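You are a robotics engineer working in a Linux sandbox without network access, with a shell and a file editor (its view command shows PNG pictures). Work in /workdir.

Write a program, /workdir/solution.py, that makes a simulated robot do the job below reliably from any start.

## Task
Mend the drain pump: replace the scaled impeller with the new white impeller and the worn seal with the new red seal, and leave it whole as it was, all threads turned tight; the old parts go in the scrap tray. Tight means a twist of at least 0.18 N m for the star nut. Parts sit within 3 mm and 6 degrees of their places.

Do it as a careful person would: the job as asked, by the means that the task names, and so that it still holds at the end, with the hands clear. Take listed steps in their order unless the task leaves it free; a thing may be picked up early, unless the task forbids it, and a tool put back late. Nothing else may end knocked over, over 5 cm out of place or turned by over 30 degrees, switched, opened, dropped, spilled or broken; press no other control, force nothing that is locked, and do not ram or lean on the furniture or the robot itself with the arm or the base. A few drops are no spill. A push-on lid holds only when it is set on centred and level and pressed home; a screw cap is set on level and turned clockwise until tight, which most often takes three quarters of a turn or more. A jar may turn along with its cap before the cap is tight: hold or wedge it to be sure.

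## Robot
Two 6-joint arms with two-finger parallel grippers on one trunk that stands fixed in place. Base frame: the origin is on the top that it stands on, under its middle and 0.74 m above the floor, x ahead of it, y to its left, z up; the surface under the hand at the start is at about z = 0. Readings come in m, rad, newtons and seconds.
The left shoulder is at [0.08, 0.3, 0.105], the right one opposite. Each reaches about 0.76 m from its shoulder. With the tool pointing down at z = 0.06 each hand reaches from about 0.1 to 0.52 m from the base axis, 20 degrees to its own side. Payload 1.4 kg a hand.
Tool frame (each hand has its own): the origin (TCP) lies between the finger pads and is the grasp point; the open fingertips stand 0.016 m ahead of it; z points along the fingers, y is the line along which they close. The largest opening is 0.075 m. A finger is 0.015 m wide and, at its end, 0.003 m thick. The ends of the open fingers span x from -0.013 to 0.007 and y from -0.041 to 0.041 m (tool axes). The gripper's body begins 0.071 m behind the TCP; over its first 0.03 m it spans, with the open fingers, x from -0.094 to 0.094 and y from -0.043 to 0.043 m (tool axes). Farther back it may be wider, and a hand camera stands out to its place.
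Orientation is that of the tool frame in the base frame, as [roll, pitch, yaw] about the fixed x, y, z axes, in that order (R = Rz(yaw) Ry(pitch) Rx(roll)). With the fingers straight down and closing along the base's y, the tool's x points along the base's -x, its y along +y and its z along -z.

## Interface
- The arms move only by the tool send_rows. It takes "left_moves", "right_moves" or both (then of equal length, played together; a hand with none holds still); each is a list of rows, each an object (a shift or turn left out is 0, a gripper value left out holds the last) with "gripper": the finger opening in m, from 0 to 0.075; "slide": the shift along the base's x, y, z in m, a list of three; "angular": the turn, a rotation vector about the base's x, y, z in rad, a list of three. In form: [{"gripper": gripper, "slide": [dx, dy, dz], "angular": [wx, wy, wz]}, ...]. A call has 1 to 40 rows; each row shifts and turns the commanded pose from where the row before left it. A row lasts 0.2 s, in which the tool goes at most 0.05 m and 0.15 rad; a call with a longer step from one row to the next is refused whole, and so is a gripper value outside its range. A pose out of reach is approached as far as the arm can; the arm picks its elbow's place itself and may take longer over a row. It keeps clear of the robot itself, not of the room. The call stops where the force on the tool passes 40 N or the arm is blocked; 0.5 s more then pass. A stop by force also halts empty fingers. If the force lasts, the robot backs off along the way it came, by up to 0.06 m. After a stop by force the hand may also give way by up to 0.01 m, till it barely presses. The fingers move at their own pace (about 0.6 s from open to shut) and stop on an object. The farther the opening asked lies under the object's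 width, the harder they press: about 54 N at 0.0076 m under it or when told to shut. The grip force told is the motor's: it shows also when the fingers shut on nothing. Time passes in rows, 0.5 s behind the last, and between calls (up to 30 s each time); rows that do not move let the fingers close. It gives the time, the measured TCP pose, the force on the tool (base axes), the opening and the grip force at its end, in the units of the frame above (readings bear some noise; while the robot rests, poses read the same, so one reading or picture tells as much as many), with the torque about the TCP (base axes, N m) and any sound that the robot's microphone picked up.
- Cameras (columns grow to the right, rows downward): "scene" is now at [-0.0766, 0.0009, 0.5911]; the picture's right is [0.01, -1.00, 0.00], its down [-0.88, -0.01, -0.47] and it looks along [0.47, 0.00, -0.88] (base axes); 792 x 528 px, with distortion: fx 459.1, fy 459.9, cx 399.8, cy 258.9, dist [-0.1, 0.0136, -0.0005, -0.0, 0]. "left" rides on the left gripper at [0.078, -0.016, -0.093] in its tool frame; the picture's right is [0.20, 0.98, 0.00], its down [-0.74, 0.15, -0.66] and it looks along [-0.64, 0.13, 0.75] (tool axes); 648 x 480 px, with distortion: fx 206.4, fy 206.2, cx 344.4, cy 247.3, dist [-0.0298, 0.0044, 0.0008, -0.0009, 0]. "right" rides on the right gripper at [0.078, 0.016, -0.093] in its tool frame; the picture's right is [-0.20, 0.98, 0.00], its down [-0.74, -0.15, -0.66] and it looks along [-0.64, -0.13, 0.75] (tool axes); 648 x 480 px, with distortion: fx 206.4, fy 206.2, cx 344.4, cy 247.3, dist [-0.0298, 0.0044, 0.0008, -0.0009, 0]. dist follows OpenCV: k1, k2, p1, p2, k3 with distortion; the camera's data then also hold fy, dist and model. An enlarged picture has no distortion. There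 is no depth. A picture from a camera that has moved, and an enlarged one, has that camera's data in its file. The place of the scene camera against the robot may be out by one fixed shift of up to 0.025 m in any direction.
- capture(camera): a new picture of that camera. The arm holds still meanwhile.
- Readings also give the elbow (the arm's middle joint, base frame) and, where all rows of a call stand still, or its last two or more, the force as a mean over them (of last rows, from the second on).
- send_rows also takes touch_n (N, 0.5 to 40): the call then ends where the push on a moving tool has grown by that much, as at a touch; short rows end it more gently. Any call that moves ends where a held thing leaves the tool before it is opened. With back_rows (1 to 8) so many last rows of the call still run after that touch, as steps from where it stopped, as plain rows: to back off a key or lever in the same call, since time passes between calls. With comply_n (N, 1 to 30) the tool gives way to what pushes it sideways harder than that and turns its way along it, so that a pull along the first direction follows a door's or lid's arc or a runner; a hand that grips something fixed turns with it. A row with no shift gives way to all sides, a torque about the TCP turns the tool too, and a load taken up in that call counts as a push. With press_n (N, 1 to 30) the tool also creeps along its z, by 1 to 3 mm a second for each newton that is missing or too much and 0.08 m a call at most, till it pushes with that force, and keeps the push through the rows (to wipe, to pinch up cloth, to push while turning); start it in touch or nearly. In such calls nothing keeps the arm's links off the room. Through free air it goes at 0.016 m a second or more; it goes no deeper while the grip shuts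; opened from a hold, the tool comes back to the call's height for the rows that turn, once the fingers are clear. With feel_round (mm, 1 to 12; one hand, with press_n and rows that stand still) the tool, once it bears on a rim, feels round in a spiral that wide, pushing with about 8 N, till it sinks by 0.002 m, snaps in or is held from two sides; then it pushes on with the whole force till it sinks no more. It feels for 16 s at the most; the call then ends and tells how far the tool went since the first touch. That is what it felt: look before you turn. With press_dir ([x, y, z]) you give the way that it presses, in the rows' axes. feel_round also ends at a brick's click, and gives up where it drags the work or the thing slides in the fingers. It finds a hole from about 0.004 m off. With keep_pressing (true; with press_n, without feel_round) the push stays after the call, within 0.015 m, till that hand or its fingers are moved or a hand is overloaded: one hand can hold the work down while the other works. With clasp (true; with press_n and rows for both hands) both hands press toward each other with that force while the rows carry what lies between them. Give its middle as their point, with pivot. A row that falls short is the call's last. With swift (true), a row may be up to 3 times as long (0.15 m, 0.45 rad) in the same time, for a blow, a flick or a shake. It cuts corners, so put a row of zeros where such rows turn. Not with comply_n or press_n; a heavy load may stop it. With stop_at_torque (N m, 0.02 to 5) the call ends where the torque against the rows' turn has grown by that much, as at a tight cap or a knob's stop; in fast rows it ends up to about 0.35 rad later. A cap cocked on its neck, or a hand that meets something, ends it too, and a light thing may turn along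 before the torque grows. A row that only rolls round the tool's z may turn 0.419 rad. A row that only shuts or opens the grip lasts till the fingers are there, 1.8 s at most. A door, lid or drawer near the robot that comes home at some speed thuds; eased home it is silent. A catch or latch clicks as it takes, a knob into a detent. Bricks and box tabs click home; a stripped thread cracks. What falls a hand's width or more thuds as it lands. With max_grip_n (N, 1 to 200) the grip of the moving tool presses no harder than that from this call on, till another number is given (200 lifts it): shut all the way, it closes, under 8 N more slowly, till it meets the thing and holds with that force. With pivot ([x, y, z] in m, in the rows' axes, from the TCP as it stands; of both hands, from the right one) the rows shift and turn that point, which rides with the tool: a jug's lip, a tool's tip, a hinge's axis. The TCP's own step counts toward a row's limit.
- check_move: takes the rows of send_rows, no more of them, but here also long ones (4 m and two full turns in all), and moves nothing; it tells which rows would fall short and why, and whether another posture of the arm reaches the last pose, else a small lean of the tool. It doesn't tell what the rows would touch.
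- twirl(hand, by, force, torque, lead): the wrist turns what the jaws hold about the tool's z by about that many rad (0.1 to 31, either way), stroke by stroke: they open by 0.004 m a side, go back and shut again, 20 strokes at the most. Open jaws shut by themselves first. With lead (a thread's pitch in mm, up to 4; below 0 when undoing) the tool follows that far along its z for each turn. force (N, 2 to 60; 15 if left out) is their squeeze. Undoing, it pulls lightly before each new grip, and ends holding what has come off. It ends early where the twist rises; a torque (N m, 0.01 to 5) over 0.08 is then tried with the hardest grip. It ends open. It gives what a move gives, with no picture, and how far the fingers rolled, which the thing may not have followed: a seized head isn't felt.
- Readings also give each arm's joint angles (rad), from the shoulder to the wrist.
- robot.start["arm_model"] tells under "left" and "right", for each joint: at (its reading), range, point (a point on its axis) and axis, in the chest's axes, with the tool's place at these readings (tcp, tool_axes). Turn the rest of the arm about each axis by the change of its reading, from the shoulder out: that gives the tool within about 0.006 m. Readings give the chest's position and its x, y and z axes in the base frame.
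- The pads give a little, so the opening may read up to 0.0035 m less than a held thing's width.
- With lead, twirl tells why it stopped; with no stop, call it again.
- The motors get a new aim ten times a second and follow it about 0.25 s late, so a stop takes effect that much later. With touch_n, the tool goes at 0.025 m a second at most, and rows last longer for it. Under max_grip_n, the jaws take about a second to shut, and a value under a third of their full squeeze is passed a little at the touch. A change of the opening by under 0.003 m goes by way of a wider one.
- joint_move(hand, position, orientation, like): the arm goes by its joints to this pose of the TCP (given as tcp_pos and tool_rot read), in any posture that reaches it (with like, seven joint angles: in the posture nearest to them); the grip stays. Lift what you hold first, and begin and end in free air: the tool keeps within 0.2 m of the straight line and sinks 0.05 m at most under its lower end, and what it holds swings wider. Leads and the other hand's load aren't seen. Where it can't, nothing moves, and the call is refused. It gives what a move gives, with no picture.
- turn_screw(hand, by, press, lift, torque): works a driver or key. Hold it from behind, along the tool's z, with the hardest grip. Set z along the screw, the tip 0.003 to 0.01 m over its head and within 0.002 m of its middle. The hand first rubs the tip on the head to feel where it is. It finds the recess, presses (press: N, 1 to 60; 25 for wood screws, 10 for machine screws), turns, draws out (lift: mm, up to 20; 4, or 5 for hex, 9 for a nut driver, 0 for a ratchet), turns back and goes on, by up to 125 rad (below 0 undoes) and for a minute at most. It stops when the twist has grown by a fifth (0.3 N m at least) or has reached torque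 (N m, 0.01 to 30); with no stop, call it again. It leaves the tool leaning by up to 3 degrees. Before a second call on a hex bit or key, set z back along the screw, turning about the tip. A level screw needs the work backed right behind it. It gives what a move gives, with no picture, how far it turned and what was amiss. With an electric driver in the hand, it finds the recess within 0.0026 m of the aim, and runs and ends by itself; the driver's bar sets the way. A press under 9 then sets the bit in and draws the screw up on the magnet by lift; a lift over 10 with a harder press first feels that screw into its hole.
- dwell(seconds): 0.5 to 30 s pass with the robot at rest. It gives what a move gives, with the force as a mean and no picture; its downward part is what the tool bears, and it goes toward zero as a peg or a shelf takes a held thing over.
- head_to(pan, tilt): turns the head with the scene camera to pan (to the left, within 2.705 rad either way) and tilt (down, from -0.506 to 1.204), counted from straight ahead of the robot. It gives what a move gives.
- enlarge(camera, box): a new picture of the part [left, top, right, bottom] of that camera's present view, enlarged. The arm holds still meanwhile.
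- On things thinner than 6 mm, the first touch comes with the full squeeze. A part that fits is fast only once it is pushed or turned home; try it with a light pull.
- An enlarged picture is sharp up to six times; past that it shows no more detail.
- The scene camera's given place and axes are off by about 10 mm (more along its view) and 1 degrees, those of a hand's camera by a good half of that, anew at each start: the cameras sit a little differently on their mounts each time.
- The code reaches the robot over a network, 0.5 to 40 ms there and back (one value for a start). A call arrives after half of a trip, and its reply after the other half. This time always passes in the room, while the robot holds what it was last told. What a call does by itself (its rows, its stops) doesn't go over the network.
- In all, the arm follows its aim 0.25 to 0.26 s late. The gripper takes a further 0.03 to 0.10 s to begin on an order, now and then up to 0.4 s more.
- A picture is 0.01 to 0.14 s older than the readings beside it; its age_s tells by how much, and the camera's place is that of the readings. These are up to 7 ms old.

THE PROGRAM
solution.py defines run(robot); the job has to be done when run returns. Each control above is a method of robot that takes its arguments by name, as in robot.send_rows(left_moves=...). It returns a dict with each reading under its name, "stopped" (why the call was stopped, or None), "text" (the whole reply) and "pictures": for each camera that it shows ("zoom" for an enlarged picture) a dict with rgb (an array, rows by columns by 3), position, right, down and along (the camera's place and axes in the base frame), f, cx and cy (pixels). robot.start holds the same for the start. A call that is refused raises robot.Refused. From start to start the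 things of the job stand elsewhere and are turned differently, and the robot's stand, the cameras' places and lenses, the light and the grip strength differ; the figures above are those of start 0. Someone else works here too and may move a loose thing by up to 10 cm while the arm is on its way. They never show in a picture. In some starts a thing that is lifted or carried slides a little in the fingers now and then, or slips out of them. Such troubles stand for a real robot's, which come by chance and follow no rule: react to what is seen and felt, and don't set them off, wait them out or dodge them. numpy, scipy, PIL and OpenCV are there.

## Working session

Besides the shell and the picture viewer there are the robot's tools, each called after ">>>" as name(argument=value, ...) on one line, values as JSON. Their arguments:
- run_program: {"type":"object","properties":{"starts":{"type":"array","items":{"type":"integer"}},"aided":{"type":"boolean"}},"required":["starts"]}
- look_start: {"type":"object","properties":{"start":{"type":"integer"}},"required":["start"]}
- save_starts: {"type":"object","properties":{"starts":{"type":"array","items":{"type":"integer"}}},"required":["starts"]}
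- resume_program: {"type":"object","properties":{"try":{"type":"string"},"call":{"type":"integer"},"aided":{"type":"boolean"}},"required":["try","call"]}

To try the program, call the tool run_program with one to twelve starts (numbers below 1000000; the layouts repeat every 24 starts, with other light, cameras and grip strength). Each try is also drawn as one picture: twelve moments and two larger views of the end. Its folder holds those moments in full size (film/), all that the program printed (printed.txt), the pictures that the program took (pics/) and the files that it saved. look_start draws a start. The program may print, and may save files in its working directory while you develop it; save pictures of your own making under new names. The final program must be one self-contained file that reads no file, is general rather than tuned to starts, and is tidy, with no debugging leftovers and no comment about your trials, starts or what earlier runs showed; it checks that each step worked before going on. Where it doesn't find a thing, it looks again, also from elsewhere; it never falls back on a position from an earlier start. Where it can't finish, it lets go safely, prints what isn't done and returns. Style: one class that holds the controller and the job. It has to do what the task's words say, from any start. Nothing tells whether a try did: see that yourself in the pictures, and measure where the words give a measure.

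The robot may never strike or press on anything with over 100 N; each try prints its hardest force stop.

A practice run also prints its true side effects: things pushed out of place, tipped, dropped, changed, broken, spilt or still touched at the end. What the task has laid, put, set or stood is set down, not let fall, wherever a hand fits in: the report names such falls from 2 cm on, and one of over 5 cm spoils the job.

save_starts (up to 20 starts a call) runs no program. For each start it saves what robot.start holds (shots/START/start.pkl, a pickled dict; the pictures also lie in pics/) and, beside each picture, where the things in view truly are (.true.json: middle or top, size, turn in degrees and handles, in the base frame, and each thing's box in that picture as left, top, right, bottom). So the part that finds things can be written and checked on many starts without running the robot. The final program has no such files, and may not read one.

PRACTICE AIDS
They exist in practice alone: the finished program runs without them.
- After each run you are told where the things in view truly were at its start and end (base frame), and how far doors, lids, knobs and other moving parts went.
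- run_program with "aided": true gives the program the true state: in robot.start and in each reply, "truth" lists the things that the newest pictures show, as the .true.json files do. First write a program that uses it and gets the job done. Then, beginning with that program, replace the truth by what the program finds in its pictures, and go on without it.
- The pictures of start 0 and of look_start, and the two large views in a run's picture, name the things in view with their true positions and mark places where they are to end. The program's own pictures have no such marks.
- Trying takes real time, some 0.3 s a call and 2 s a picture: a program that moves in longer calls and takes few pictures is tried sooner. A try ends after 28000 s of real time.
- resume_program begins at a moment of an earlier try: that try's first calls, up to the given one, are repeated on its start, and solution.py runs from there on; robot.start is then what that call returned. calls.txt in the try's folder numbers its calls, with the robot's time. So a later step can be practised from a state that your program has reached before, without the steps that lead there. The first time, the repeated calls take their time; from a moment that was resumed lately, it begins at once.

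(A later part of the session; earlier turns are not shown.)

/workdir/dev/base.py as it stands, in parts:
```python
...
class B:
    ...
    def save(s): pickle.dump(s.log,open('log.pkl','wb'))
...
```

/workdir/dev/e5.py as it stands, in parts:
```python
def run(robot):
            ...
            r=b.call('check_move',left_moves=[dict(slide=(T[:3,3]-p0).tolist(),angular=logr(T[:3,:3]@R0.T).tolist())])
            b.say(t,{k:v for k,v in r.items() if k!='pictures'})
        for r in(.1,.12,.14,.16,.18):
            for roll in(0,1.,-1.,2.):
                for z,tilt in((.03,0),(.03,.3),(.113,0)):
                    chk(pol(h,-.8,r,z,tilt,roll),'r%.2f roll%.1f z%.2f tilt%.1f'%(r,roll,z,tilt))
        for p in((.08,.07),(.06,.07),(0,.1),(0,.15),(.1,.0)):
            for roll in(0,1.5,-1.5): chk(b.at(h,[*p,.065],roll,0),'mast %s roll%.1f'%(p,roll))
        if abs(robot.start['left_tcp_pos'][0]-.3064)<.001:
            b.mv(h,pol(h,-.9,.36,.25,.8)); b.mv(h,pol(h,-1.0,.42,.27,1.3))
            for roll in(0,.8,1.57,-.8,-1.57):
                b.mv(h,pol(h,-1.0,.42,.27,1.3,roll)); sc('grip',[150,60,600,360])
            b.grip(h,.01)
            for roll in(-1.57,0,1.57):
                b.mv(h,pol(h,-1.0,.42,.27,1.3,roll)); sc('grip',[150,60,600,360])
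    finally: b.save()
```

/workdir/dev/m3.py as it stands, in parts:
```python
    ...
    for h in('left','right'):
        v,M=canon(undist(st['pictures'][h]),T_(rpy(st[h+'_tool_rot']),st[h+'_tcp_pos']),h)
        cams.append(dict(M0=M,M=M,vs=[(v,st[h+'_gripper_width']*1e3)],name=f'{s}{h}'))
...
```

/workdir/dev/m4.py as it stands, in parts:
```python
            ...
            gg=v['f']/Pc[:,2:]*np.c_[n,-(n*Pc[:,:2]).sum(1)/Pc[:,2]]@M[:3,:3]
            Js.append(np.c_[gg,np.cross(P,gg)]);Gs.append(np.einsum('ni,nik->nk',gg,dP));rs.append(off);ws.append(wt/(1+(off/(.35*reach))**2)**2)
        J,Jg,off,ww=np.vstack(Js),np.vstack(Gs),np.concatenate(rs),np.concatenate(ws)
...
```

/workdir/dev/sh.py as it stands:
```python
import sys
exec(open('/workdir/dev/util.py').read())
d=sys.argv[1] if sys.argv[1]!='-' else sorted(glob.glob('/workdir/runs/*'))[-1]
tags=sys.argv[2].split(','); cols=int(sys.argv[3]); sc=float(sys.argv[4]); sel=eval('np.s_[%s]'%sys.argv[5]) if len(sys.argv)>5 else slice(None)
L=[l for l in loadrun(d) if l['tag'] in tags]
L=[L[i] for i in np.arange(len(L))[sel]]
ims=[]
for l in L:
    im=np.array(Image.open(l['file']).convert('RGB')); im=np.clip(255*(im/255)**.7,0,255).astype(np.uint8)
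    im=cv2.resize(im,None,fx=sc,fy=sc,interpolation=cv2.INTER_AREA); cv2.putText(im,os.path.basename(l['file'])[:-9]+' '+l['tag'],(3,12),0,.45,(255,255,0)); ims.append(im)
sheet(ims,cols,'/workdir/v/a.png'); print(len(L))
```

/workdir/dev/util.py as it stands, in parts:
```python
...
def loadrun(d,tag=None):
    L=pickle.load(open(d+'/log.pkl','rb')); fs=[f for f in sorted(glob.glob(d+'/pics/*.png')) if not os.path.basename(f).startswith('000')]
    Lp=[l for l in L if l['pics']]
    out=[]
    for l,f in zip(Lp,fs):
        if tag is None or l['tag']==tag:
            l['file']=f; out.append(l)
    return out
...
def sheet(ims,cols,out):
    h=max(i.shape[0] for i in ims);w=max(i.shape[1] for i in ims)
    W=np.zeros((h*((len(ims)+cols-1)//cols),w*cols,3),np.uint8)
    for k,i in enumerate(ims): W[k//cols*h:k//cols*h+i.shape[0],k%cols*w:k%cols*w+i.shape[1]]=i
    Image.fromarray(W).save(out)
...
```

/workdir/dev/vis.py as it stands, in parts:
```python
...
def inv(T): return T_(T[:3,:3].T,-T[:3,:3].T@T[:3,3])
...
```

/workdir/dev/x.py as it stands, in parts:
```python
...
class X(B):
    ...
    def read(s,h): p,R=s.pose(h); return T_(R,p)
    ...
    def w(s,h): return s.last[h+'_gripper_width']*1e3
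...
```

```bash
cd /workdir; python3 - <<'E'
exec(open('dev/util.py').read())
ims=[]
for s in (20,23):
    for l in loadrun('runs/010_start%d'%s):
        if l['tag'][0]=='s': ims.append(cv2.resize(np.array(Image.open(l['file']).convert('RGB')),None,fx=.7,fy=.7,interpolation=cv2.INTER_AREA))
sheet(ims,3,'v/b.png')
E
python3 dev/sh.py runs/010_start0 grip 4 0.55;  head -3 runs/010_start0/out.txt | cut -c1-700; python3 - <<'E'
import re
for l in open('/workdir/runs/010_start0/out.txt'):
    if '{' in l:
        t,d=l.split(' {',1); d=eval('{'+d); x=d['text']
        if 'short' in x or 'meet' in x: print(t,x[:150].replace('\n',' '))
E
```

```text
8
r0.10 roll0.0 z0.03 tilt0.0 {'stopped': None, 'text': "left hand would fall short: row 1 (row 1: the arm would meet the robot's body; short by 0.074 m and 0.157 rad; no clear posture reaches the last pose from here; it does with the tool turned by [0.524, 0.0, 0.0] rad about the base axes)", 'left hand would fall short': "row 1 (row 1: the arm would meet the robot's body; short by 0.074 m and 0.157 rad; no clear posture reaches the last pose from here; it does with the tool turned by [0.524, 0.0, 0.0] rad about the base axes)", 'truth': [{'name': 'white impeller', 'centre': [0.254, -0.384, 0.027], 'size': [0.038, 0.038, 0.054], 'yaw': 33.0, 'tilt': 0, 'foot_top_z': [0.0, 0.054]}, {'name': 'r
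r0.10 roll0.0 z0.03 tilt0.3 {'stopped': None, 'text': "left hand would fall short: row 1 (row 1: the arm would meet the robot's body; short by 0.094 m and 0.14 rad; no clear posture reaches the last pose from here)", 'left hand would fall short': "row 1 (row 1: the arm would meet the robot's body; short by 0.094 m and 0.14 rad; no clear posture reaches the last pose from here)", 'truth': [{'name': 'white impeller', 'centre': [0.254, -0.384, 0.027], 'size': [0.038, 0.038, 0.054], 'yaw': 33.0, 'tilt': 0, 'foot_top_z': [0.0, 0.054]}, {'name': 'red seal', 'centre': [0.315, -0.257, 0.021], 'size': [0.057, 0.057, 0.005], 'yaw': -66.0, 'tilt': 0, 'foot_top_z': [0.018, 0.023]}, {'name': 'pump housin
r0.10 roll0.0 z0.11 tilt0.0 {'stopped': None, 'text': 'every row is in reach', 'every row is in reach': '', 'truth': [{'name': 'white impeller', 'centre': [0.254, -0.384, 0.027], 'size': [0.038, 0.038, 0.054], 'yaw': 33.0, 'tilt': 0, 'foot_top_z': [0.0, 0.054]}, {'name': 'red seal', 'centre': [0.315, -0.257, 0.021], 'size': [0.057, 0.057, 0.005], 'yaw': -66.0, 'tilt': 0, 'foot_top_z': [0.018, 0.023]}, {'name': 'pump housing', 'centre': [0.167, 0.0, 0.091], 'size': [0.057, 0.094, 0.061], 'yaw': -90.0, 'tilt': 0, 'foot_top_z': [0.061, 0.122]}, {'name': 'clamp ring', 'centre': [0.2, 0.0, 0.097], 'size': [0.12, 0.107, 0.018], 'yaw': -90.0, 'tilt': 0, 'foot_top_z': [0.088, 0.106]}, {'name': 'star
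r0.10 roll0.0 z0.03 tilt0.0 left hand would fall short: row 1 (row 1: the arm would meet the robot's body; short by 0.074 m and 0.157 rad; no clear posture reaches the last pose 
r0.10 roll0.0 z0.03 tilt0.3 left hand would fall short: row 1 (row 1: the arm would meet the robot's body; short by 0.094 m and 0.14 rad; no clear posture reaches the last pose f
r0.10 roll1.0 z0.03 tilt0.0 left hand would fall short: row 1 (row 1: the arm would meet the robot's body; short by 0.02 m and 0.087 rad; no clear posture reaches the last pose f
r0.10 roll1.0 z0.03 tilt0.3 left hand would fall short: row 1 (row 1: the arm would meet the robot's body; short by 0.038 m and 0.14 rad; no clear posture reaches the last pose f
r0.10 roll1.0 z0.11 tilt0.0 left hand would fall short: row 1 (row 1: the arm would meet the robot's body; short by 0.004 m and 0.017 rad; no clear posture reaches the last pose 
r0.10 roll-1.0 z0.03 tilt0.0 left hand would fall short: row 1 (row 1: the arm would meet the robot's body; short by 0.035 m and 0.227 rad; no clear posture reaches the last pose 
r0.10 roll-1.0 z0.03 tilt0.3 left hand would fall short: row 1 (row 1: the arm would meet the robot's body; short by 0.079 m and 0.524 rad; no clear posture reaches the last pose 
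r0.10 roll-1.0 z0.11 tilt0.0 left hand would fall short: row 1 (row 1: the arm would meet the robot's body; short by 0.008 m and 0.07 rad; no clear posture reaches the last pose f
r0.10 roll2.0 z0.03 tilt0.0 left hand would fall short: row 1 (row 1: the arm would meet the robot's body; short by 0.058 m and 0.524 rad; no clear posture reaches the last pose 
r0.10 roll2.0 z0.03 tilt0.3 left hand would fall short: row 1 (row 1: the arm would meet the robot's body; short by 0.07 m and 0.628 rad; no clear posture reaches the last pose f
r0.10 roll2.0 z0.11 tilt0.0 left hand would fall short: row 1 (row 1: the arm would meet the robot's body; short by 0.015 m and 0.192 rad; no clear posture reaches the last pose 
r0.12 roll0.0 z0.03 tilt0.0 left hand would fall short: row 1 (row 1: the arm would meet the robot's body; short by 0.06 m and 0.14 rad; no clear posture reaches the last pose fr
r0.12 roll0.0 z0.03 tilt0.3 left hand would fall short: row 1 (row 1: the arm would meet the robot's body; short by 0.085 m and 0.122 rad; no clear posture reaches the last pose 
r0.12 roll1.0 z0.03 tilt0.3 left hand would fall short: row 1 (row 1: the arm would meet the robot's body; short by 0.021 m and 0.07 rad; no clear posture reaches the last pose f
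r0.12 roll-1.0 z0.03 tilt0.0 left hand would fall short: row 1 (row 1: the arm would meet the robot's body; short by 0.016 m and 0.105 rad; no clear posture reaches the last pose 
r0.12 roll-1.0 z0.03 tilt0.3 left hand would fall short: row 1 (row 1: the arm would meet the robot's body; short by 0.029 m and 0.192 rad; no clear posture reaches the last pose 
r0.12 roll2.0 z0.03 tilt0.0 left hand would fall short: row 1 (row 1: the arm would meet the robot's body; short by 0.033 m and 0.314 rad; no clear posture reaches the last pose 
r0.12 roll2.0 z0.03 tilt0.3 left hand would fall short: row 1 (row 1: the arm would meet the robot's body; short by 0.056 m and 0.524 rad; no clear posture reaches the last pose 
r0.14 roll0.0 z0.03 tilt0.0 left hand would fall short: row 1 (row 1: the arm would meet the robot's body; short by 0.044 m and 0.105 rad; no clear posture reaches the last pose 
r0.14 roll0.0 z0.03 tilt0.3 left hand would fall short: row 1 (row 1: the arm would meet the robot's body; short by 0.075 m and 0.122 rad; no clear posture reaches the last pose 
r0.14 roll-1.0 z0.03 tilt0.3 left hand would fall short: row 1 (row 1: the arm would meet the robot's body; short by 0.011 m and 0.07 rad; no clear posture reaches the last pose f
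r0.14 roll2.0 z0.03 tilt0.0 left hand would fall short: row 1 (row 1: the arm would meet the robot's body; short by 0.007 m and 0.07 rad; no clear posture reaches the last pose f
r0.14 roll2.0 z0.03 tilt0.3 left hand would fall short: row 1 (row 1: the arm would meet the robot's body; short by 0.032 m and 0.314 rad; no clear posture reaches the last pose 
r0.16 roll0.0 z0.03 tilt0.3 left hand would fall short: row 1 (row 1: the arm would meet the robot's body; short by 0.06 m and 0.105 rad; no clear posture reaches the last pose f
r0.18 roll0.0 z0.03 tilt0.3 left hand would fall short: row 1 (row 1: the arm would meet the robot's body; short by 0.042 m and 0.07 rad; no clear posture reaches the last pose f
mast (0.08, 0.07) roll-1.5 left hand would fall short: row 1 (row 1: the arm would meet the robot's body; short by 0.011 m and 0.122 rad; no clear posture reaches the last pose 
mast (0.06, 0.07) roll0.0 left hand would fall short: row 1 (row 1: the arm would meet the robot's body; short by 0.014 m and 0.07 rad; no clear posture reaches the last pose f
mast (0.06, 0.07) roll-1.5 left hand would fall short: row 1 (row 1: the arm would meet the robot's body; short by 0.026 m and 0.262 rad; no clear posture reaches the last pose 
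mast (0, 0.1) roll0.0 left hand would fall short: row 1 (row 1: the arm would meet the robot's body; short by 0.029 m and 0.14 rad; no clear posture reaches the last pose f
mast (0, 0.1) roll-1.5 left hand would fall short: row 1 (row 1: the arm would meet the robot's body; short by 0.022 m and 0.209 rad; no clear posture reaches the last pose 
mast (0.1, 0.0) roll-1.5 left hand would fall short: row 1 (row 1: the arm would meet the robot's body; short by 0.01 m and 0.087 rad; no clear posture reaches the last pose f
```

View /workdir/v/b.png

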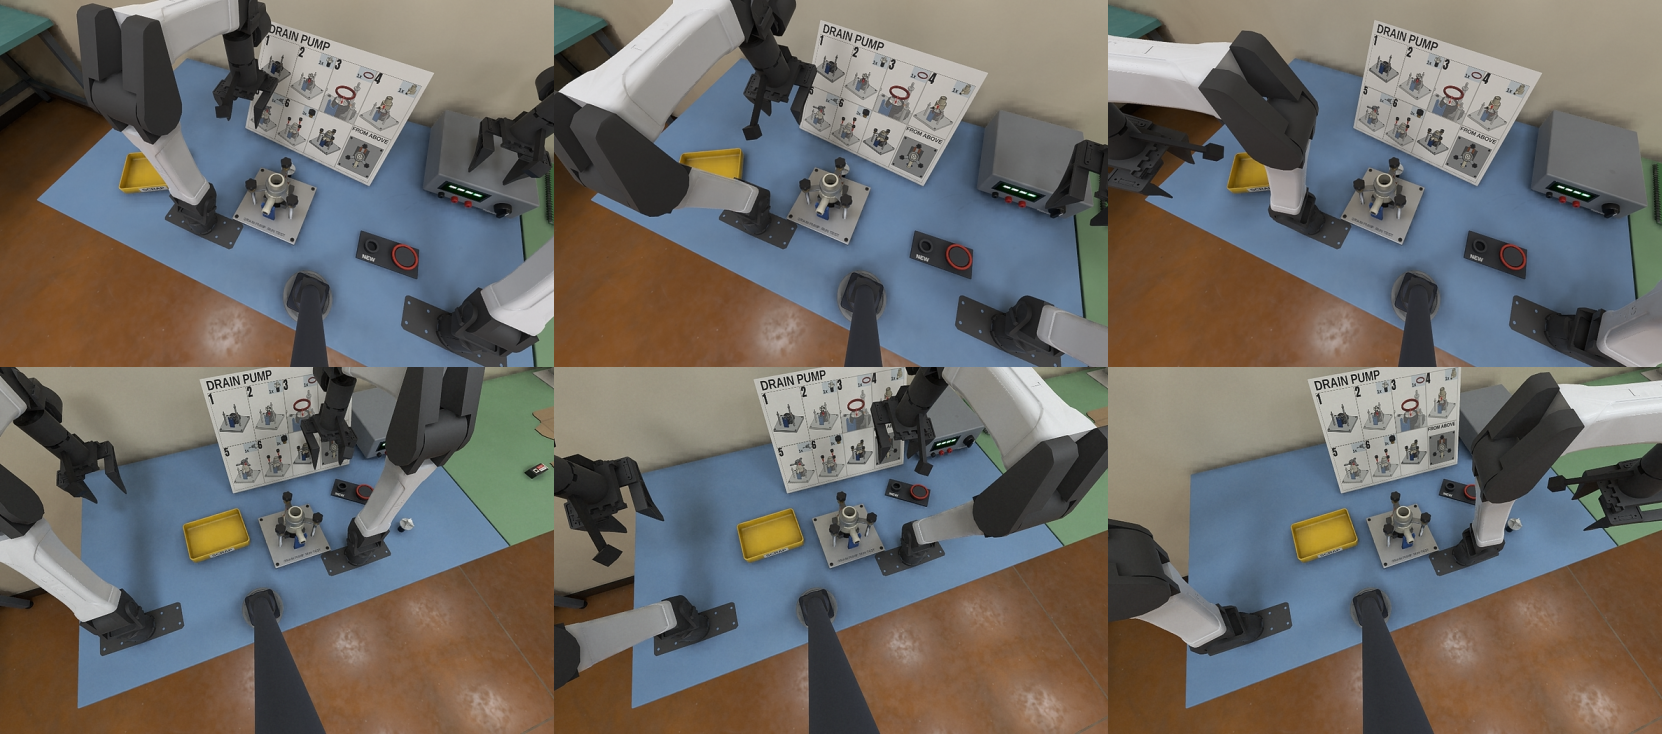

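View /workdir/v/a.png

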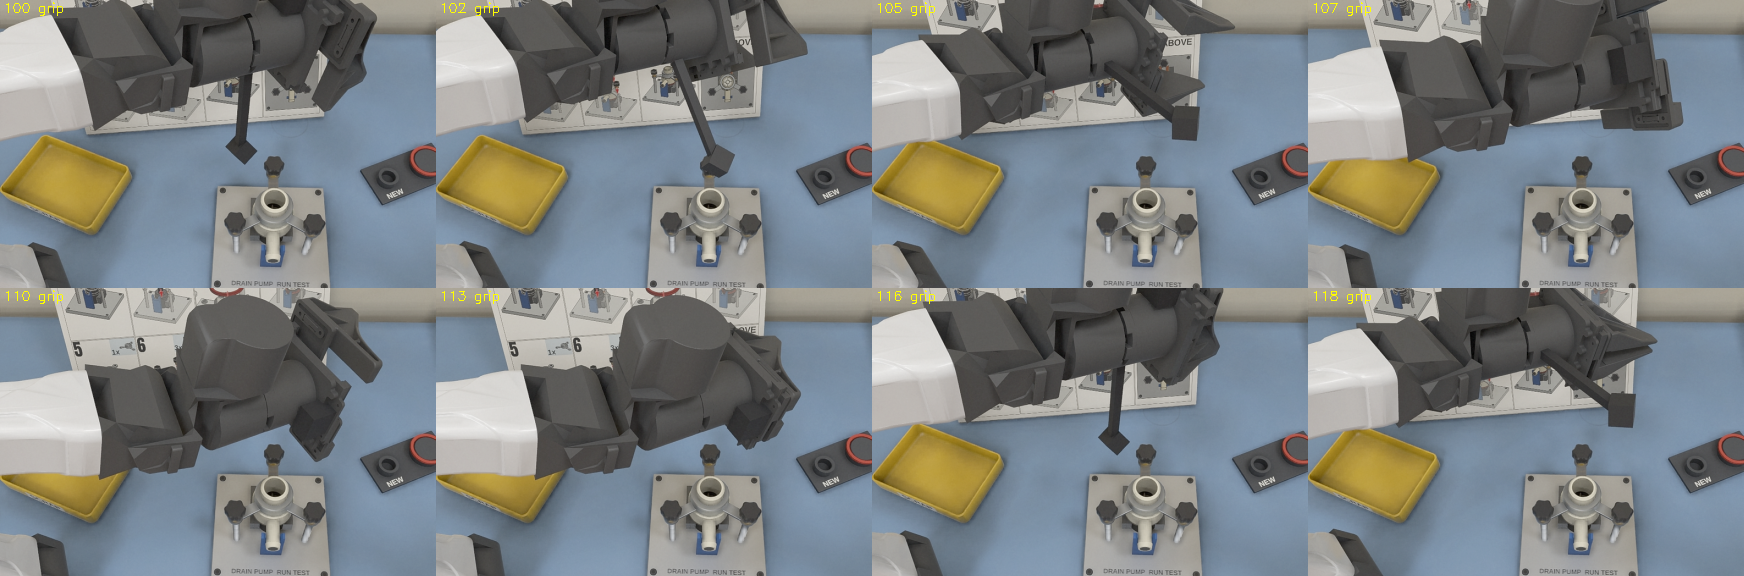

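```bash
cd /workdir; cat > /tmp/col.py <<'E'
exec(open('/workdir/dev/util.py').read())
st=pickle.load(open('shots/0/start.pkl','rb')); print({k:(v if k!='rgb' else v.shape) for k,v in st['pictures']['scene'].items()})
rows=[]
for s in range(24):
    st=pickle.load(open('shots/%d/start.pkl'%s,'rb')); o='%2d'%s
    for cam in('scene','left','right'):
        rgb=st['pictures'][cam]['rgb'].astype(float)+2
        u=np.log(rgb[...,2]/rgb[...,0]); w=np.log(rgb[...,1]**2/rgb[...,0]/rgb[...,2])/2; L=rgb.mean(-1)
        m=(u>.2)&(L>50)
        o+=' | u %s w %.2f L %s'%(np.round(np.percentile(u[m],[10,50,90]),2),np.median(w[m]),np.percentile(L[m],[10,50,90]).astype(int))
    print(o)
E
python3 /tmp/col.py
```

```text
{'position': array([-0.08,  0.  ,  0.59]), 'right': array([ 0.01, -1.  ,  0.  ]), 'down': array([-0.88, -0.01, -0.47]), 'along': array([ 0.47,  0.  , -0.88]), 'f': 459.1, 'cx': 399.8, 'cy': 258.9, 'fy': 459.9, 'dist': array([-0.1 ,  0.01, -0.  , -0.  ,  0.  ]), 'model': 'radial', 'age_s': 0.041, 'rgb': (528, 792, 3)}
 0 | u [0.36 0.4  0.42] w 0.01 L [ 93 121 132] | u [0.33 0.38 0.4 ] w 0.01 L [ 82 102 109] | u [0.33 0.38 0.41] w 0.00 L [ 87 109 122]
 1 | u [0.41 0.45 0.48] w 0.01 L [ 88 115 136] | u [0.29 0.32 0.35] w 0.02 L [ 90 107 117] | u [0.41 0.46 0.49] w 0.02 L [ 97 124 138]
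 2 | u [0.38 0.41 0.44] w -0.01 L [115 144 154] | u [0.41 0.43 0.45] w -0.00 L [113 129 149] | u [0.34 0.39 0.42] w -0.02 L [129 156 170]
 3 | u [0.45 0.49 0.52] w 0.01 L [ 98 137 149] | u [0.45 0.47 0.49] w 0.02 L [142 167 189] | u [0.35 0.53 0.57] w 0.03 L [101 127 140]
 4 | u [0.24 0.26 0.29] w 0.02 L [112 136 168] | u [0.23 0.27 0.29] w 0.03 L [105 133 143] | u [0.3  0.34 0.37] w 0.02 L [ 93 109 122]
 5 | u [0.3  0.53 0.57] w 0.00 L [ 94 181 202] | u [0.43 0.47 0.5 ] w -0.01 L [108 138 149] | u [0.41 0.45 0.5 ] w -0.02 L [113 149 166]
 6 | u [0.46 0.55 0.57] w 0.03 L [ 82 118 132] | u [0.37 0.45 0.49] w 0.02 L [ 79 122 136] | u [0.46 0.5  0.53] w 0.02 L [ 75 101 106]
 7 | u [0.37 0.4  0.43] w -0.00 L [113 147 156] | u [0.28 0.32 0.35] w 0.02 L [ 83 113 124] | u [0.32 0.35 0.38] w -0.01 L [ 95 123 136]
 8 | u [0.42 0.46 0.48] w -0.01 L [ 86 113 127] | u [0.36 0.4  0.43] w -0.01 L [ 94 121 135] | u [0.38 0.42 0.45] w -0.01 L [ 93 118 127]
 9 | u [0.32 0.52 0.55] w -0.00 L [ 79 137 149] | u [0.51 0.55 0.58] w 0.01 L [111 136 153] | u [0.44 0.51 0.56] w -0.01 L [ 91 118 133]
10 | u [0.43 0.49 0.52] w -0.01 L [ 88 124 136] | u [0.46 0.53 0.56] w -0.00 L [ 85 103 113] | u [0.41 0.48 0.53] w -0.01 L [ 74 110 126]
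11 | u [0.32 0.35 0.38] w 0.01 L [ 92 120 130] | u [0.32 0.36 0.38] w 0.00 L [108 136 145] | u [0.29 0.33 0.38] w 0.02 L [ 91 122 139]
12 | u [0.39 0.42 0.44] w -0.00 L [ 82 105 116] | u [0.46 0.5  0.54] w -0.00 L [ 73  89 100] | u [0.37 0.41 0.46] w -0.02 L [ 80  93 104]
13 | u [0.35 0.4  0.43] w 0.01 L [ 85 113 124] | u [0.37 0.46 0.49] w 0.00 L [ 77 115 124] | u [0.32 0.36 0.39] w -0.02 L [ 82 105 114]
14 | u [0.38 0.5  0.52] w 0.01 L [ 92 141 152] | u [0.45 0.5  0.52] w 0.01 L [ 93 119 130] | u [0.4  0.44 0.47] w 0.00 L [103 124 133]
15 | u [0.36 0.39 0.42] w 0.03 L [ 99 126 147] | u [0.31 0.35 0.38] w 0.02 L [ 91 119 128] | u [0.33 0.36 0.39] w 0.01 L [ 98 110 122]
16 | u [0.22 0.64 0.69] w 0.03 L [ 68 110 140] | u [0.35 0.43 0.46] w -0.00 L [ 74 109 120] | u [0.36 0.41 0.44] w -0.01 L [ 85 110 122]
17 | u [0.45 0.5  0.53] w 0.03 L [ 93 124 137] | u [0.37 0.4  0.42] w 0.02 L [113 141 153] | u [0.32 0.37 0.41] w 0.02 L [106 130 143]
18 | u [0.22 0.24 0.27] w -0.00 L [132 162 178] | u [0.25 0.28 0.31] w 0.00 L [116 144 157] | u [0.25 0.29 0.33] w 0.01 L [104 137 151]
19 | u [0.35 0.38 0.41] w 0.02 L [ 90 118 132] | u [0.3  0.33 0.36] w 0.02 L [102 120 132] | u [0.24 0.28 0.32] w 0.02 L [ 79 104 121]
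20 | u [0.38 0.42 0.44] w 0.01 L [ 97 124 137] | u [0.49 0.53 0.56] w 0.03 L [ 98 124 134] | u [0.41 0.47 0.51] w 0.01 L [ 85 111 121]
21 | u [0.39 0.5  0.53] w 0.06 L [ 93 139 152] | u [0.34 0.38 0.41] w 0.01 L [106 134 148] | u [0.4  0.46 0.49] w 0.03 L [ 87 112 121]
22 | u [0.4  0.47 0.5 ] w 0.02 L [ 91 123 143] | u [0.29 0.37 0.4 ] w 0.01 L [ 83 118 133] | u [0.32 0.37 0.4 ] w 0.00 L [ 91 110 123]
23 | u [0.4  0.43 0.46] w 0.02 L [ 95 122 137] | u [0.31 0.34 0.37] w 0.01 L [101 126 133] | u [0.37 0.42 0.45] w 0.01 L [ 94 117 126]
```

```bash
mkdir -p /workdir/src; cd /workdir/src; cat > a_geom.py <<'E'
"""Mend the drain pump: strip it, scrap the worn parts, fit the new ones, close it up.

Lengths are in millimetres and angles in radians; poses are 4 x 4 matrices.
"""
import cv2
import numpy as np
from scipy.spatial import ConvexHull
from scipy.spatial.transform import Rotation


# ---------------------------------------------------------------- rigid motions

def turn(vector):
    return cv2.Rodrigues(np.array(vector, float))[0]


def turn_of(rotation):
    skew = (rotation - rotation.T)[[2, 0, 1], [1, 2, 0]] / 2
    sine, cosine = np.linalg.norm(skew), (np.trace(rotation) - 1) / 2
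    if cosine < -0.99:
        return Rotation.from_matrix(rotation).as_rotvec()
    return skew * np.arctan2(sine, cosine) / max(sine, 1e-12)


def pose(position=(0, 0, 0), rotation=np.eye(3)):
    matrix = np.eye(4)
    matrix[:3, :3], matrix[:3, 3] = rotation, position
    return matrix


def upright(position, yaw=0.0):
    return pose(position, turn([0, 0, yaw]))


def raised(matrix, height):
    return pose((0, 0, height)) @ matrix


def twist(step):
    return pose(step[:3], turn(step[3:]))


def twist_of(matrix):
    return np.r_[matrix[:3, 3], turn_of(matrix[:3, :3])]


def inverse(matrix):
    return pose(-matrix[:3, :3].T @ matrix[:3, 3], matrix[:3, :3].T)


def apply(matrix, points):
    return np.asarray(points) @ matrix[:3, :3].T + matrix[:3, 3]


def squared_up(rotation):
    left, _, right = np.linalg.svd(rotation)
    return left @ right


def yaw_of(matrix):
    return np.arctan2(matrix[1, 0] - matrix[0, 1], matrix[0, 0] + matrix[1, 1])


def lean_of(matrix):
    return np.arccos(min(1.0, matrix[2, 2]))


def wrapped(angle, period=2 * np.pi):
    return (angle + period / 2) % period - period / 2


def unit(vectors):
    return vectors / (np.linalg.norm(vectors, axis=-1, keepdims=True) + 1e-12)


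# ---------------------------------------------------------------- shapes

def around(radius, z, count, at=(0, 0)):
    angle = (np.arange(count) + 0.5) * 2 * np.pi / count
    return np.c_[at[0] + radius * np.cos(angle), at[1] + radius * np.sin(angle), np.full(count, z)]


def outline(points):
    """A closed curve as rows of a point and its tangent."""
    return np.c_[points, unit(np.roll(points, -1, 0) - np.roll(points, 1, 0))]


def circle(radius, z, count, at=(0, 0)):
    return outline(around(radius, z, count, at))


def segment(start, end, count):
    start, span = np.array(start, float), np.subtract(end, start)
    return np.c_[start + (np.arange(count)[:, None] + 0.5) / count * span, np.tile(unit(span), (count, 1))]


def rectangle(x0, x1, y, z, count, corner=0.0):
    return np.vstack([segment((x, corner - y, z), (x, y - corner, z), count) for x in (x0, x1)]
                     + [segment((x0 + corner, s, z), (x1 - corner, s, z), count) for s in (-y, y)])


def spun(rows, angles):
    """Copies of points, or of points with tangents, turned about z."""
    rows = np.asarray(rows, float)
    return np.vstack([(rows.reshape(-1, 3) @ turn([0, 0, a]).T).reshape(rows.shape) for a in angles])


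def tube(radius, z0, z1, at=(0, 0), bore=0.0):
    return ("tube", np.array(at, float), z0, z1, bore, radius)


def hull(corners):
    return ("hull", ConvexHull(corners).equations)


def box(low, high, yaw=0.0):
    corners = [(x, y, z) for x in (low[0], high[0]) for y in (low[1], high[1]) for z in (low[2], high[2])]
    return hull(spun(corners, [yaw]))


def shape(curves, solids=(), rods=(), **more):
    """What a camera sees of a thing: sharp edges, round rods (start, end, radius, count) and what hides them."""
    return dict(curves=np.vstack(curves), solids=list(solids), rods=list(rods), **more)


def edges_from(thing, eye):
    rows = [thing["curves"]]
    for start, end, radius, count in thing["rods"]:
        axis = segment(start, end, count)
        toward = eye - axis[0, :3]
        toward -= axis[0, 3:] * (toward @ axis[0, 3:])
        cosine = min(1.0, radius / np.linalg.norm(toward))
        aside = np.cross(axis[0, 3:], unit(toward)) * np.sqrt(1 - cosine ** 2)
        rows += [axis + np.r_[radius * (cosine * unit(toward) + side * aside), 0, 0, 0] for side in (1, -1)]
    return np.vstack(rows)


def through_disc(start, step, radius):
    a, b = (step * step).sum(1) + 1e-12, (start * step).sum(1)
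    square = b * b - a * ((start * start).sum(1) - radius ** 2)
    root = np.sqrt(np.maximum(square, 0))
    return np.where(square > 0, (-b - root) / a, 9e9), np.where(square > 0, (root - b) / a, 9e9)


def hidden(points, eye, solids, skin):
    """Which points have a solid, shrunk by skin, between them and the eye."""
    ray = eye - points + 1e-9
    blocked = np.zeros(len(points), bool)
    for kind, *size in solids:
        if kind == "tube":
            at, z0, z1, bore, radius = size
            ends = (np.array([[z0 + skin], [z1 - skin]]) - points[:, 2]) / ray[:, 2]
            enter, leave = through_disc(points[:, :2] - at, ray[:, :2], radius - skin)
            enter, leave = np.maximum(enter, ends.min(0)).clip(0), np.minimum(leave, ends.max(0)).clip(None, 1)
            hit = leave > enter
            if bore:
                first, last = through_disc(points[:, :2] - at, ray[:, :2], bore + skin)
                hit &= (enter < first) | (leave > last)
        else:
            normals, offsets = size[0][:, :3].T, size[0][:, 3]
            rate = ray @ normals
            meet = -(points @ normals + offsets + skin) / rate
            hit = np.where(rate >= 0, meet, 1).min(1).clip(None, 1) > np.where(rate < 0, meet, 0).max(1).clip(0)
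        blocked |= hit
    return blocked


def distance_to(points, solids):
    """A lower bound of each point's distance from the solids; negative inside."""
    nearest = np.full(len(points), 1e3)
    for kind, *size in solids:
        if kind == "tube":
            at, z0, z1, bore, radius = size
            out = np.linalg.norm(points[:, :2] - at, axis=1)
            gap = np.max([out - radius, bore - out if bore else out - radius, z0 - points[:, 2], points[:, 2] - z1], 0)
        else:
            gap = (points @ size[0][:, :3].T + size[0][:, 3]).max(1)
        nearest = np.minimum(nearest, gap)
    return nearest


E
cat > c_vision.py <<'E'
# ---------------------------------------------------------------- fitting shapes to pictures

def view_of(picture):
    """An undistorted picture with its camera's data."""
    rgb = picture["rgb"].astype(np.float32)
    axes = squared_up(np.column_stack([picture["right"], picture["down"], picture["along"]]))
    return dict(rgb=rgb, f=float(picture["f"]), centre=np.array([picture["cx"], picture["cy"]], float),
                size=np.array(rgb.shape[1::-1]), camera=pose(np.array(picture["position"]) * 1e3, axes), slopes={})


def project(view, points):
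    return points[..., :2] / np.maximum(points[..., 2:], 1.0) * view["f"] + view["centre"]


def sample(image, pixels):
    rows = pixels.reshape(len(pixels), -1, 2).astype(np.float32)
    return cv2.remap(image, rows, None, cv2.INTER_LINEAR).reshape(*pixels.shape[:-1], -1)


def edge_strength(view, pixels, normals, blur):
    """The picture's slope across and along each edge, at a row of pixels for each edge point."""
    if blur not in view["slopes"]:
        smooth = cv2.GaussianBlur(np.sqrt(view["rgb"] + 4) * 16, (0, 0), blur)
        view["slopes"][blur] = [cv2.Sobel(smooth, cv2.CV_32F, *order) / 8 for order in ((1, 0), (0, 1))]
    gx, gy = (sample(slope, pixels) for slope in view["slopes"][blur])
    nx, ny = normals.T[:, :, None, None].astype(np.float32)
    return np.linalg.norm(gx * nx + gy * ny, axis=-1), np.linalg.norm(gy * nx - gx * ny, axis=-1)


def visible_edges(view, thing, placed, others):
    """placed takes the thing into the camera's frame; others are (solids, placed) that may hide it."""
    eye = inverse(placed)[:3, 3]
    edges = edges_from(thing, eye)
    points = apply(placed, edges[:, :3])
    pixels = project(view, points)
    seen = (points[:, 2] > 20) & ((pixels > 3) & (pixels < view["size"] - 4)).all(1)
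    seen &= ~hidden(edges[:, :3], eye, thing["solids"], 0.25)
    for solids, other in others:
        back = inverse(other)
        seen &= ~hidden(apply(back, points), back[:3, 3], solids, -0.7)
    return edges[seen]


def drawn(view, edges, placed):
    pixels = project(view, apply(placed, edges[:, :3]))
    along = unit(project(view, apply(placed, edges[:, :3] + 0.1 * edges[:, 3:])) - pixels)
    return pixels, np.c_[-along[:, 1], along[:, 0]]


def nearest_edges(view, pixels, normals, reach):
    """How far along its normal each point finds an edge in the picture, and how surely."""
    blur = 1.0 if reach < 5 else 1.5
    steps = np.arange(-reach - 1, reach + 1.1, 0.5)
    across, along = edge_strength(view, pixels[:, None] + steps[:, None] * normals[:, None], normals, blur)
    middle = across[:, 1:-1]
    peak = (middle >= across[:, :-2]) & (middle > across[:, 2:]) & (middle > 1.5 / blur) & (middle > 2 * along[:, 1:-1])
    merit = np.where(peak, np.sqrt(middle) * np.exp(-1.5 * (steps[1:-1] / reach) ** 2), 0)
    best, found = merit.argmax(1) + 1, merit.max(1) > 0
    before, top, after = (across[np.arange(len(best)), best + k] for k in (-1, 0, 1))
    offset = steps[best] + 0.25 * (before - after) / np.minimum(before - 2 * top + after, -1e-6)
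    return np.where(found, offset, 0), np.where(found, top * blur / (top * blur + 4), 0)


def refine(view, thing, placed, others, spread, expected=None, reaches=(8, 6, 4, 3, 2, 2)):
    """Pull a shape onto the picture's edges; gives its pose, the share of edges met and the fit's covariance."""
    expected = placed if expected is None else expected
    prior = np.diag(1 / np.square(spread))
    for reach in reaches:
        edges = visible_edges(view, thing, placed, others)
        if len(edges) < 20:
            return placed, 0.0, np.linalg.inv(prior)
        pixels, normals = drawn(view, edges, placed)
        offset, sureness = nearest_edges(view, pixels, normals, reach)
        targets = pixels + normals * offset[:, None]
        for _ in range(3):
            points = apply(placed, edges[:, :3])
            miss = ((targets - project(view, points)) * normals).sum(1)
            pull = np.c_[normals, -(normals * points[:, :2]).sum(1) / points[:, 2]] @ placed[:3, :3]
            pull *= view["f"] / points[:, 2:]
            jacobian = np.c_[pull, np.cross(edges[:, :3], pull)]
            weighted = jacobian.T * sureness / (1 + (miss / (0.3 * reach)) ** 2) ** 2
            covariance = np.linalg.inv(weighted @ jacobian + prior)
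            placed = placed @ twist(covariance @ (weighted @ miss - prior @ twist_of(inverse(expected) @ placed)))
    return placed, float(np.mean((sureness > 0) & (np.abs(miss) < 1.2))), covariance


def edge_support(view, pixels, normals, blur):
    across, along = edge_strength(view, pixels, normals, blur)
    clean = np.maximum(across - 1.5 * along, 0)
    return (clean / (clean + 2)).mean(0)


def slide(view, thing, guesses, others, span, keep):
    """Slide each guessed pose up to span pixels over the picture; gives the best few."""
    steps = np.arange(-span, span + 0.1, max(2, span / 16))
    shifts = np.stack(np.meshgrid(steps, steps), -1).reshape(-1, 2)
    found = []
    for placed in guesses:
        edges = visible_edges(view, thing, placed, others)
        if len(edges) >= 20:
            edges = edges[::len(edges) // 150 + 1]
            pixels, normals = drawn(view, edges, placed)
            support = edge_support(view, pixels[:, None] + shifts, normals, 2.5)
            middle = apply(placed, edges[:, :3]).mean(0)
            ray = unit(np.r_[(project(view, middle) + shifts[support.argmax()] - view["centre"]) / view["f"], 1])
            found.append((support.max(), pose(rotation=turn(np.cross(unit(middle), ray))) @ placed))
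    return [placed for _, placed in sorted(found, key=lambda item: -item[0])[:keep]]


def best_fit(view, thing, guesses, others, spread, expected=None):
    fits = [refine(view, thing, placed, others, spread, expected) for placed in guesses]
    return max(fits, key=lambda fit: fit[1], default=(expected, 0.0, None))


E
cat > /workdir/dev/u2.py <<'E'
import json,glob,pickle,os,sys,time
from PIL import Image
for f in sorted(glob.glob('/workdir/src/[a-d]_*.py')): exec(compile(open(f).read(),f,'exec'))
np.set_printoptions(suppress=True,precision=2,linewidth=170)
def loadpic(f):
    p=json.load(open(f[:-4]+'.json')); p['rgb']=np.array(Image.open(f).convert('RGB')); return p
def loadrun(d,*tags):
    d='/workdir/runs/'+d if not d.startswith('/') else d
    L=pickle.load(open(d+'/log.pkl','rb')); fs=[f for f in sorted(glob.glob(d+'/pics/*.png')) if not os.path.basename(f).startswith('000')]
    out=[]
    for l,f in zip([l for l in L if l['pics']],fs):
        l['file']=f; l['n']=int(os.path.basename(f).split('_')[0])
        if not tags or l['tag'] in tags or l['n'] in tags: out.append(l)
    return out
def mm(T): T=T.copy(); T[:3,3]*=1e3; return T
def toolT(l,h): s=l['state']; return pose(np.array(s[h+'_tcp_pos'])*1e3,Rotation.from_euler('xyz',s[h+'_tool_rot']).as_matrix())
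def draw(v,items,sc=1,gam=.75):
    im=cv2.resize((255*(v['rgb']/255)**gam).astype(np.uint8),None,fx=sc,fy=sc,interpolation=cv2.INTER_CUBIC if sc>1 else cv2.INTER_AREA)
    for it in items:
        e=visible_edges(v,it[0],it[1],it[2] if len(it)>2 else ())
        if not len(e): continue
        uv,n=drawn(v,e,it[1]); off,w=nearest_edges(v,uv,n,2)
        for p,o,ww in zip(uv,off,w):
            cv2.circle(im,tuple(np.round(((p+.5)*sc-.5)*16).astype(int)),14,(0,255,0) if ww>0 and abs(o)<1.2 else (255,0,0),-1,cv2.LINE_AA,4)
    return im
def sheet(ims,cols,out='/workdir/v/a.png'):
    h=max(i.shape[0] for i in ims);w=max(i.shape[1] for i in ims)
    W=np.zeros((h*((len(ims)+cols-1)//cols),w*cols,3),np.uint8)
    for k,i in enumerate(ims): W[k//cols*h:k//cols*h+i.shape[0],k%cols*w:k%cols*w+i.shape[1]]=i
    Image.fromarray(W).save(out)
def bundle(obs,fn,g,names,reaches=(5,4,4,3,3,3,2,2,2),prior=2.0):
    g=dict(g); g0=dict(g); K=len(names)
    for o in obs: o.setdefault('M0',o['M'])
    for reach in reaches:
        A=np.eye(K)/prior**2; b=-np.array([g[n]-g0[n] for n in names])/prior**2; keep=[]; stat={}
        m=fn(g); ms=[fn({**g,n:g[n]+.01}) for n in names]
        for o in obs:
            v,M=o['v'],o['M']; eye=inverse(M)[:3,3]; E=edges_from(m,eye); V=visible_edges(v,m,M,o['others'])
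            ok=(E[:,None]==V[None]).all(2).any(1) if len(V) else np.zeros(len(E),bool)
            if ok.sum()<8: keep.append(None); continue
            dP=np.stack([(edges_from(x,eye)-E)[ok,:3]/.01 for x in ms],-1)
            P=E[ok,:3]; uv,n=drawn(v,E[ok],M); off,w=nearest_edges(v,uv,n,reach); Pc=apply(M,P)
            gg=v['f']/Pc[:,2:]*np.c_[n,-(n*Pc[:,:2]).sum(1)/Pc[:,2]]@M[:3,:3]
            J=np.c_[gg,np.cross(P,gg)]; Jg=np.einsum('ni,nik->nk',gg,dP); ww=w/(1+(off/(.35*reach))**2)**2
            W0=np.diag(1/np.square(o['sig']))
            Hpp=J.T@(J*ww[:,None])+W0; Hpg=J.T@(Jg*ww[:,None]); bp=J.T@(ww*off)-W0@twist_of(inverse(o['M0'])@M)
            X=np.linalg.solve(Hpp,np.c_[Hpg,bp])
            A+=Jg.T@(Jg*ww[:,None])-Hpg.T@X[:,:K]; b+=Jg.T@(ww*off)-Hpg.T@X[:,K]; keep.append(X)
            good=(w>0)&(np.abs(off)<1.2); o['q']=good.mean()
        dg=np.linalg.solve(A,b)
        for n,d in zip(names,dg): g[n]+=d
        for o,X in zip(obs,keep):
            if X is not None: o['M']=o['M']@twist(X[:,K]-X[:,:K]@dg)
    print(', '.join('%s=%.2f'%(n,g[n]) for n in names)); print('q',np.round([o.get('q',0) for o in obs],2))
    return g
E
cat > b_parts.py <<'E'
# ---------------------------------------------------------------- the gripper and the parts

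FINGER_CORNERS = np.array([[7.2, 2.5, 15.5], [7.4, 7.4, -12.0], [6.6, -0.1, 15.0], [-3.8, 0.1, 15.3], [-16.8, 0.1, 0.8],
                           [-52.1, 2.6, -38.0], [7.55, 22.0, -47.3], [-9, 0.1, 9.5], [7.3, 22.8, -48.7],
                           [6.3, 24.0, -70.1]])
FINGER_EDGES = [(-1, 0, 1, 14), (1, 0, 1, 14), (-1, 0, 2, 2), (1, 0, 2, 2), (1, 2, 3, 5), (1, 3, 4, 10), (1, 4, 5, 14),
                (-1, 7, 4, 6), (-1, 4, 5, 14), (-1, 1, 6, 14), (1, 1, 8, 14), (1, 8, 9, 10)]
FINGER_SECTIONS = [(15.5, -4, 2.5), (-12, -29, 7.4), (-70, -82, 30)]  # z, rearmost x, thickness


def finger_shape(hand, width):
    mirror = 1 if hand == "left" else -1
    corners = FINGER_CORNERS + [0, width / 2, 0]
    return shape([segment(*corners[[a, b]] * [1, side * mirror, 1], count) for side, a, b, count in FINGER_EDGES])


def finger_solids(width):
    return [hull([(x, side * (width / 2 + y), z) for z, rear, thick in FINGER_SECTIONS[k:k + 2]
                  for x in (rear, 7.4) for y in (0, thick)]) for side in (1, -1) for k in (0, 1)]


THIRDS = np.radians([0, 120, 240])
STUDS = spun([(58, 0, 0)], THIRDS)[:, :2]
E
cat > /tmp/ba1.py <<'E'
exec(open('/workdir/dev/u2.py').read())
def ob(l,seat,sig,extra=(),M=None):
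    v=view_of(loadpic(l['file'])); HE=mm(l['HE']); w=l['state']['left_gripper_width']*1e3; Mp=mm(l['M'])
    return dict(v=v,M=Mp@seat,Mp=Mp,others=[(finger_solids(w),HE)]+[(s,Mp) for s in extra],sig=sig,l=l)
FREE=(20,20,20,.1,.1,.1)
def body(g):
    C=[rectangle(-89.6,79.8,84.65,11.9,30)]+[circle(5.05,13.2,16,(x,y)) for x in(-81,71) for y in(-76,76)]
    for s in STUDS: C+=[circle(g['cr'],g['cz'],24,s),circle(g['tr'],g['tz'],10,s)]
    C+=[circle(g['ri'],g['rz'],40),circle(g['br'],g['bz'],24),circle(g['sr'],g['sz'],40)]
    rods=[((*s,14),(*s,80),4.85,14) for s in STUDS]+[((*s,92),(*s,102),g['st'],4) for s in STUDS]
    S=[tube(25.5,50,56),tube(23,56,67,bore=20.3),tube(20,10,50),box((-52,-16,10),(-44,16,80)),box((-20,-30,10),(50,30,45))]
    for s in STUDS: S+=[tube(4.85,0,86,s),tube(8,85.5,88.5,s),tube(3,88,103,s)]
    return shape(C,S,rods)
obs=[ob(l,pose(),FREE) for l in loadrun('009_start0','bare')]
g=dict(cr=8,cz=88.7,tr=2,tz=103.7,ri=20.25,rz=67.5,br=10.75,bz=54,sr=25.75,sz=57,st=3)
g=bundle(obs,body,g,list(g)); ims=[draw(o['v'],[(body(g),o['M'],o['others'])]) for o in obs[1:3]]
def ring(g):
    arm=np.vstack([segment((26,s*g['aw'],g['az']),(49,s*g['aw'],g['az']),10) for s in(1,-1)]+[circle(g['ei'],g['az'],14,(g['R'],0)),circle(g['eo'],g['az'],28,(g['R'],0))[np.r_[:10,18:28]]])
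    return shape([circle(g['ho'],g['hz'],48),circle(g['hi'],g['hz'],48),spun(arm,THIRDS)],[tube(24.6,0,17.8,bore=19.5)])
def housing(g):
    out=lambda r,x,n: outline(around(r,x,n)[:,[2,0,1]]+[0,0,g['oz']])
    return shape([circle(g['bi'],61,48),circle(g['no'],g['nz'],48),circle(g['so'],g['sz'],60),circle(g['so'],g['z0'],60),out(g['er'],g['ex'],24)],
      [tube(18,27,59),tube(28.4,0,25),hull(np.vstack([around(9,x,12)[:,[2,0,1]]+[0,0,g['oz']] for x in(-65,0)]))],
      [((0,0,29),(0,0,58),g['no'],10),((0,0,2),(0,0,24),g['so'],8),((-31,0,g['oz']),(-55,0,g['oz']),g['or'],10)])
hs=[tube(18,88,121)]
obs=[ob(l,pose((0,0,88.3)),(1,1,1,.01,.01,.02),[hs]) for l in loadrun('008_start0','ring')]
g=dict(aw=7,az=3.8,ei=4,eo=10,R=58,ho=24.6,hz=18,hi=19.5)
g=bundle(obs,ring,g,[k for k in g if k!='hz']); print([twist_of(inverse(o['Mp'])@o['M'])*[1,1,1,57,57,57] for o in obs][:4]); ims+=[draw(o['v'],[(ring(g),o['M'],o['others'])]) for o in obs[1:3]]
obs=[ob(l,pose((0,0,61)),(1,1,1,.01,.01,.02)) for l in loadrun('008_start0','housing','griphousing')]
g=dict(bi=13.9,no=18.05,nz=59.2,so=28.5,sz=25.3,z0=0,oz=13,er=10,ex=-65);g['or']=9
g=bundle(obs,housing,g,list(g),reaches=(8,8,6,6,4,4,3,3,2,2)); print([twist_of(inverse(o['Mp'])@o['M'])*[1,1,1,57,57,57] for o in obs][:4]); ims+=[draw(o['v'],[(housing(g),o['M'],o['others'])]) for o in obs[1:3]]
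sheet(ims,2)
E
python3 /tmp/ba1.py
```

```text
cr=8.03, cz=88.49, tr=1.99, tz=103.55, ri=20.34, rz=67.56, br=10.75, bz=54.00, sr=25.43, sz=56.50, st=3.01
q [0.86 0.89 0.93 0.87 0.91 0.86]
aw=6.94, az=3.85, ei=3.75, eo=10.06, R=58.05, ho=24.53, hi=18.73
q [0.52 0.83 0.91 0.86 0.86 0.83]
[array([ 0.44,  0.14, 88.29, -0.11,  0.09,  0.54]), array([-0.12,  0.01, 87.92,  0.06,  0.18,  0.07]), array([-0.24, -0.03, 88.28,  0.03,  0.07,  0.  ]), array([-0.02,  0.04, 87.88,  0.22, -0.13,  0.03])]
bi=13.91, no=18.11, nz=59.17, so=28.60, sz=25.49, z0=-0.21, oz=12.24, er=8.65, ex=-65.74, or=9.04
q [0.87 0.83 0.9  0.89 0.86 0.9  0.92]
[array([-0.14,  0.06, 61.21,  0.1 , -0.15, -0.01]), array([ 0.04, -0.01, 61.11,  0.  , -0.02, -0.  ]), array([ 0.01,  0.02, 60.87,  0.02,  0.1 , -0.05]), array([-0.03,  0.03, 60.98,  0.08,  0.  , -0.21])]
```

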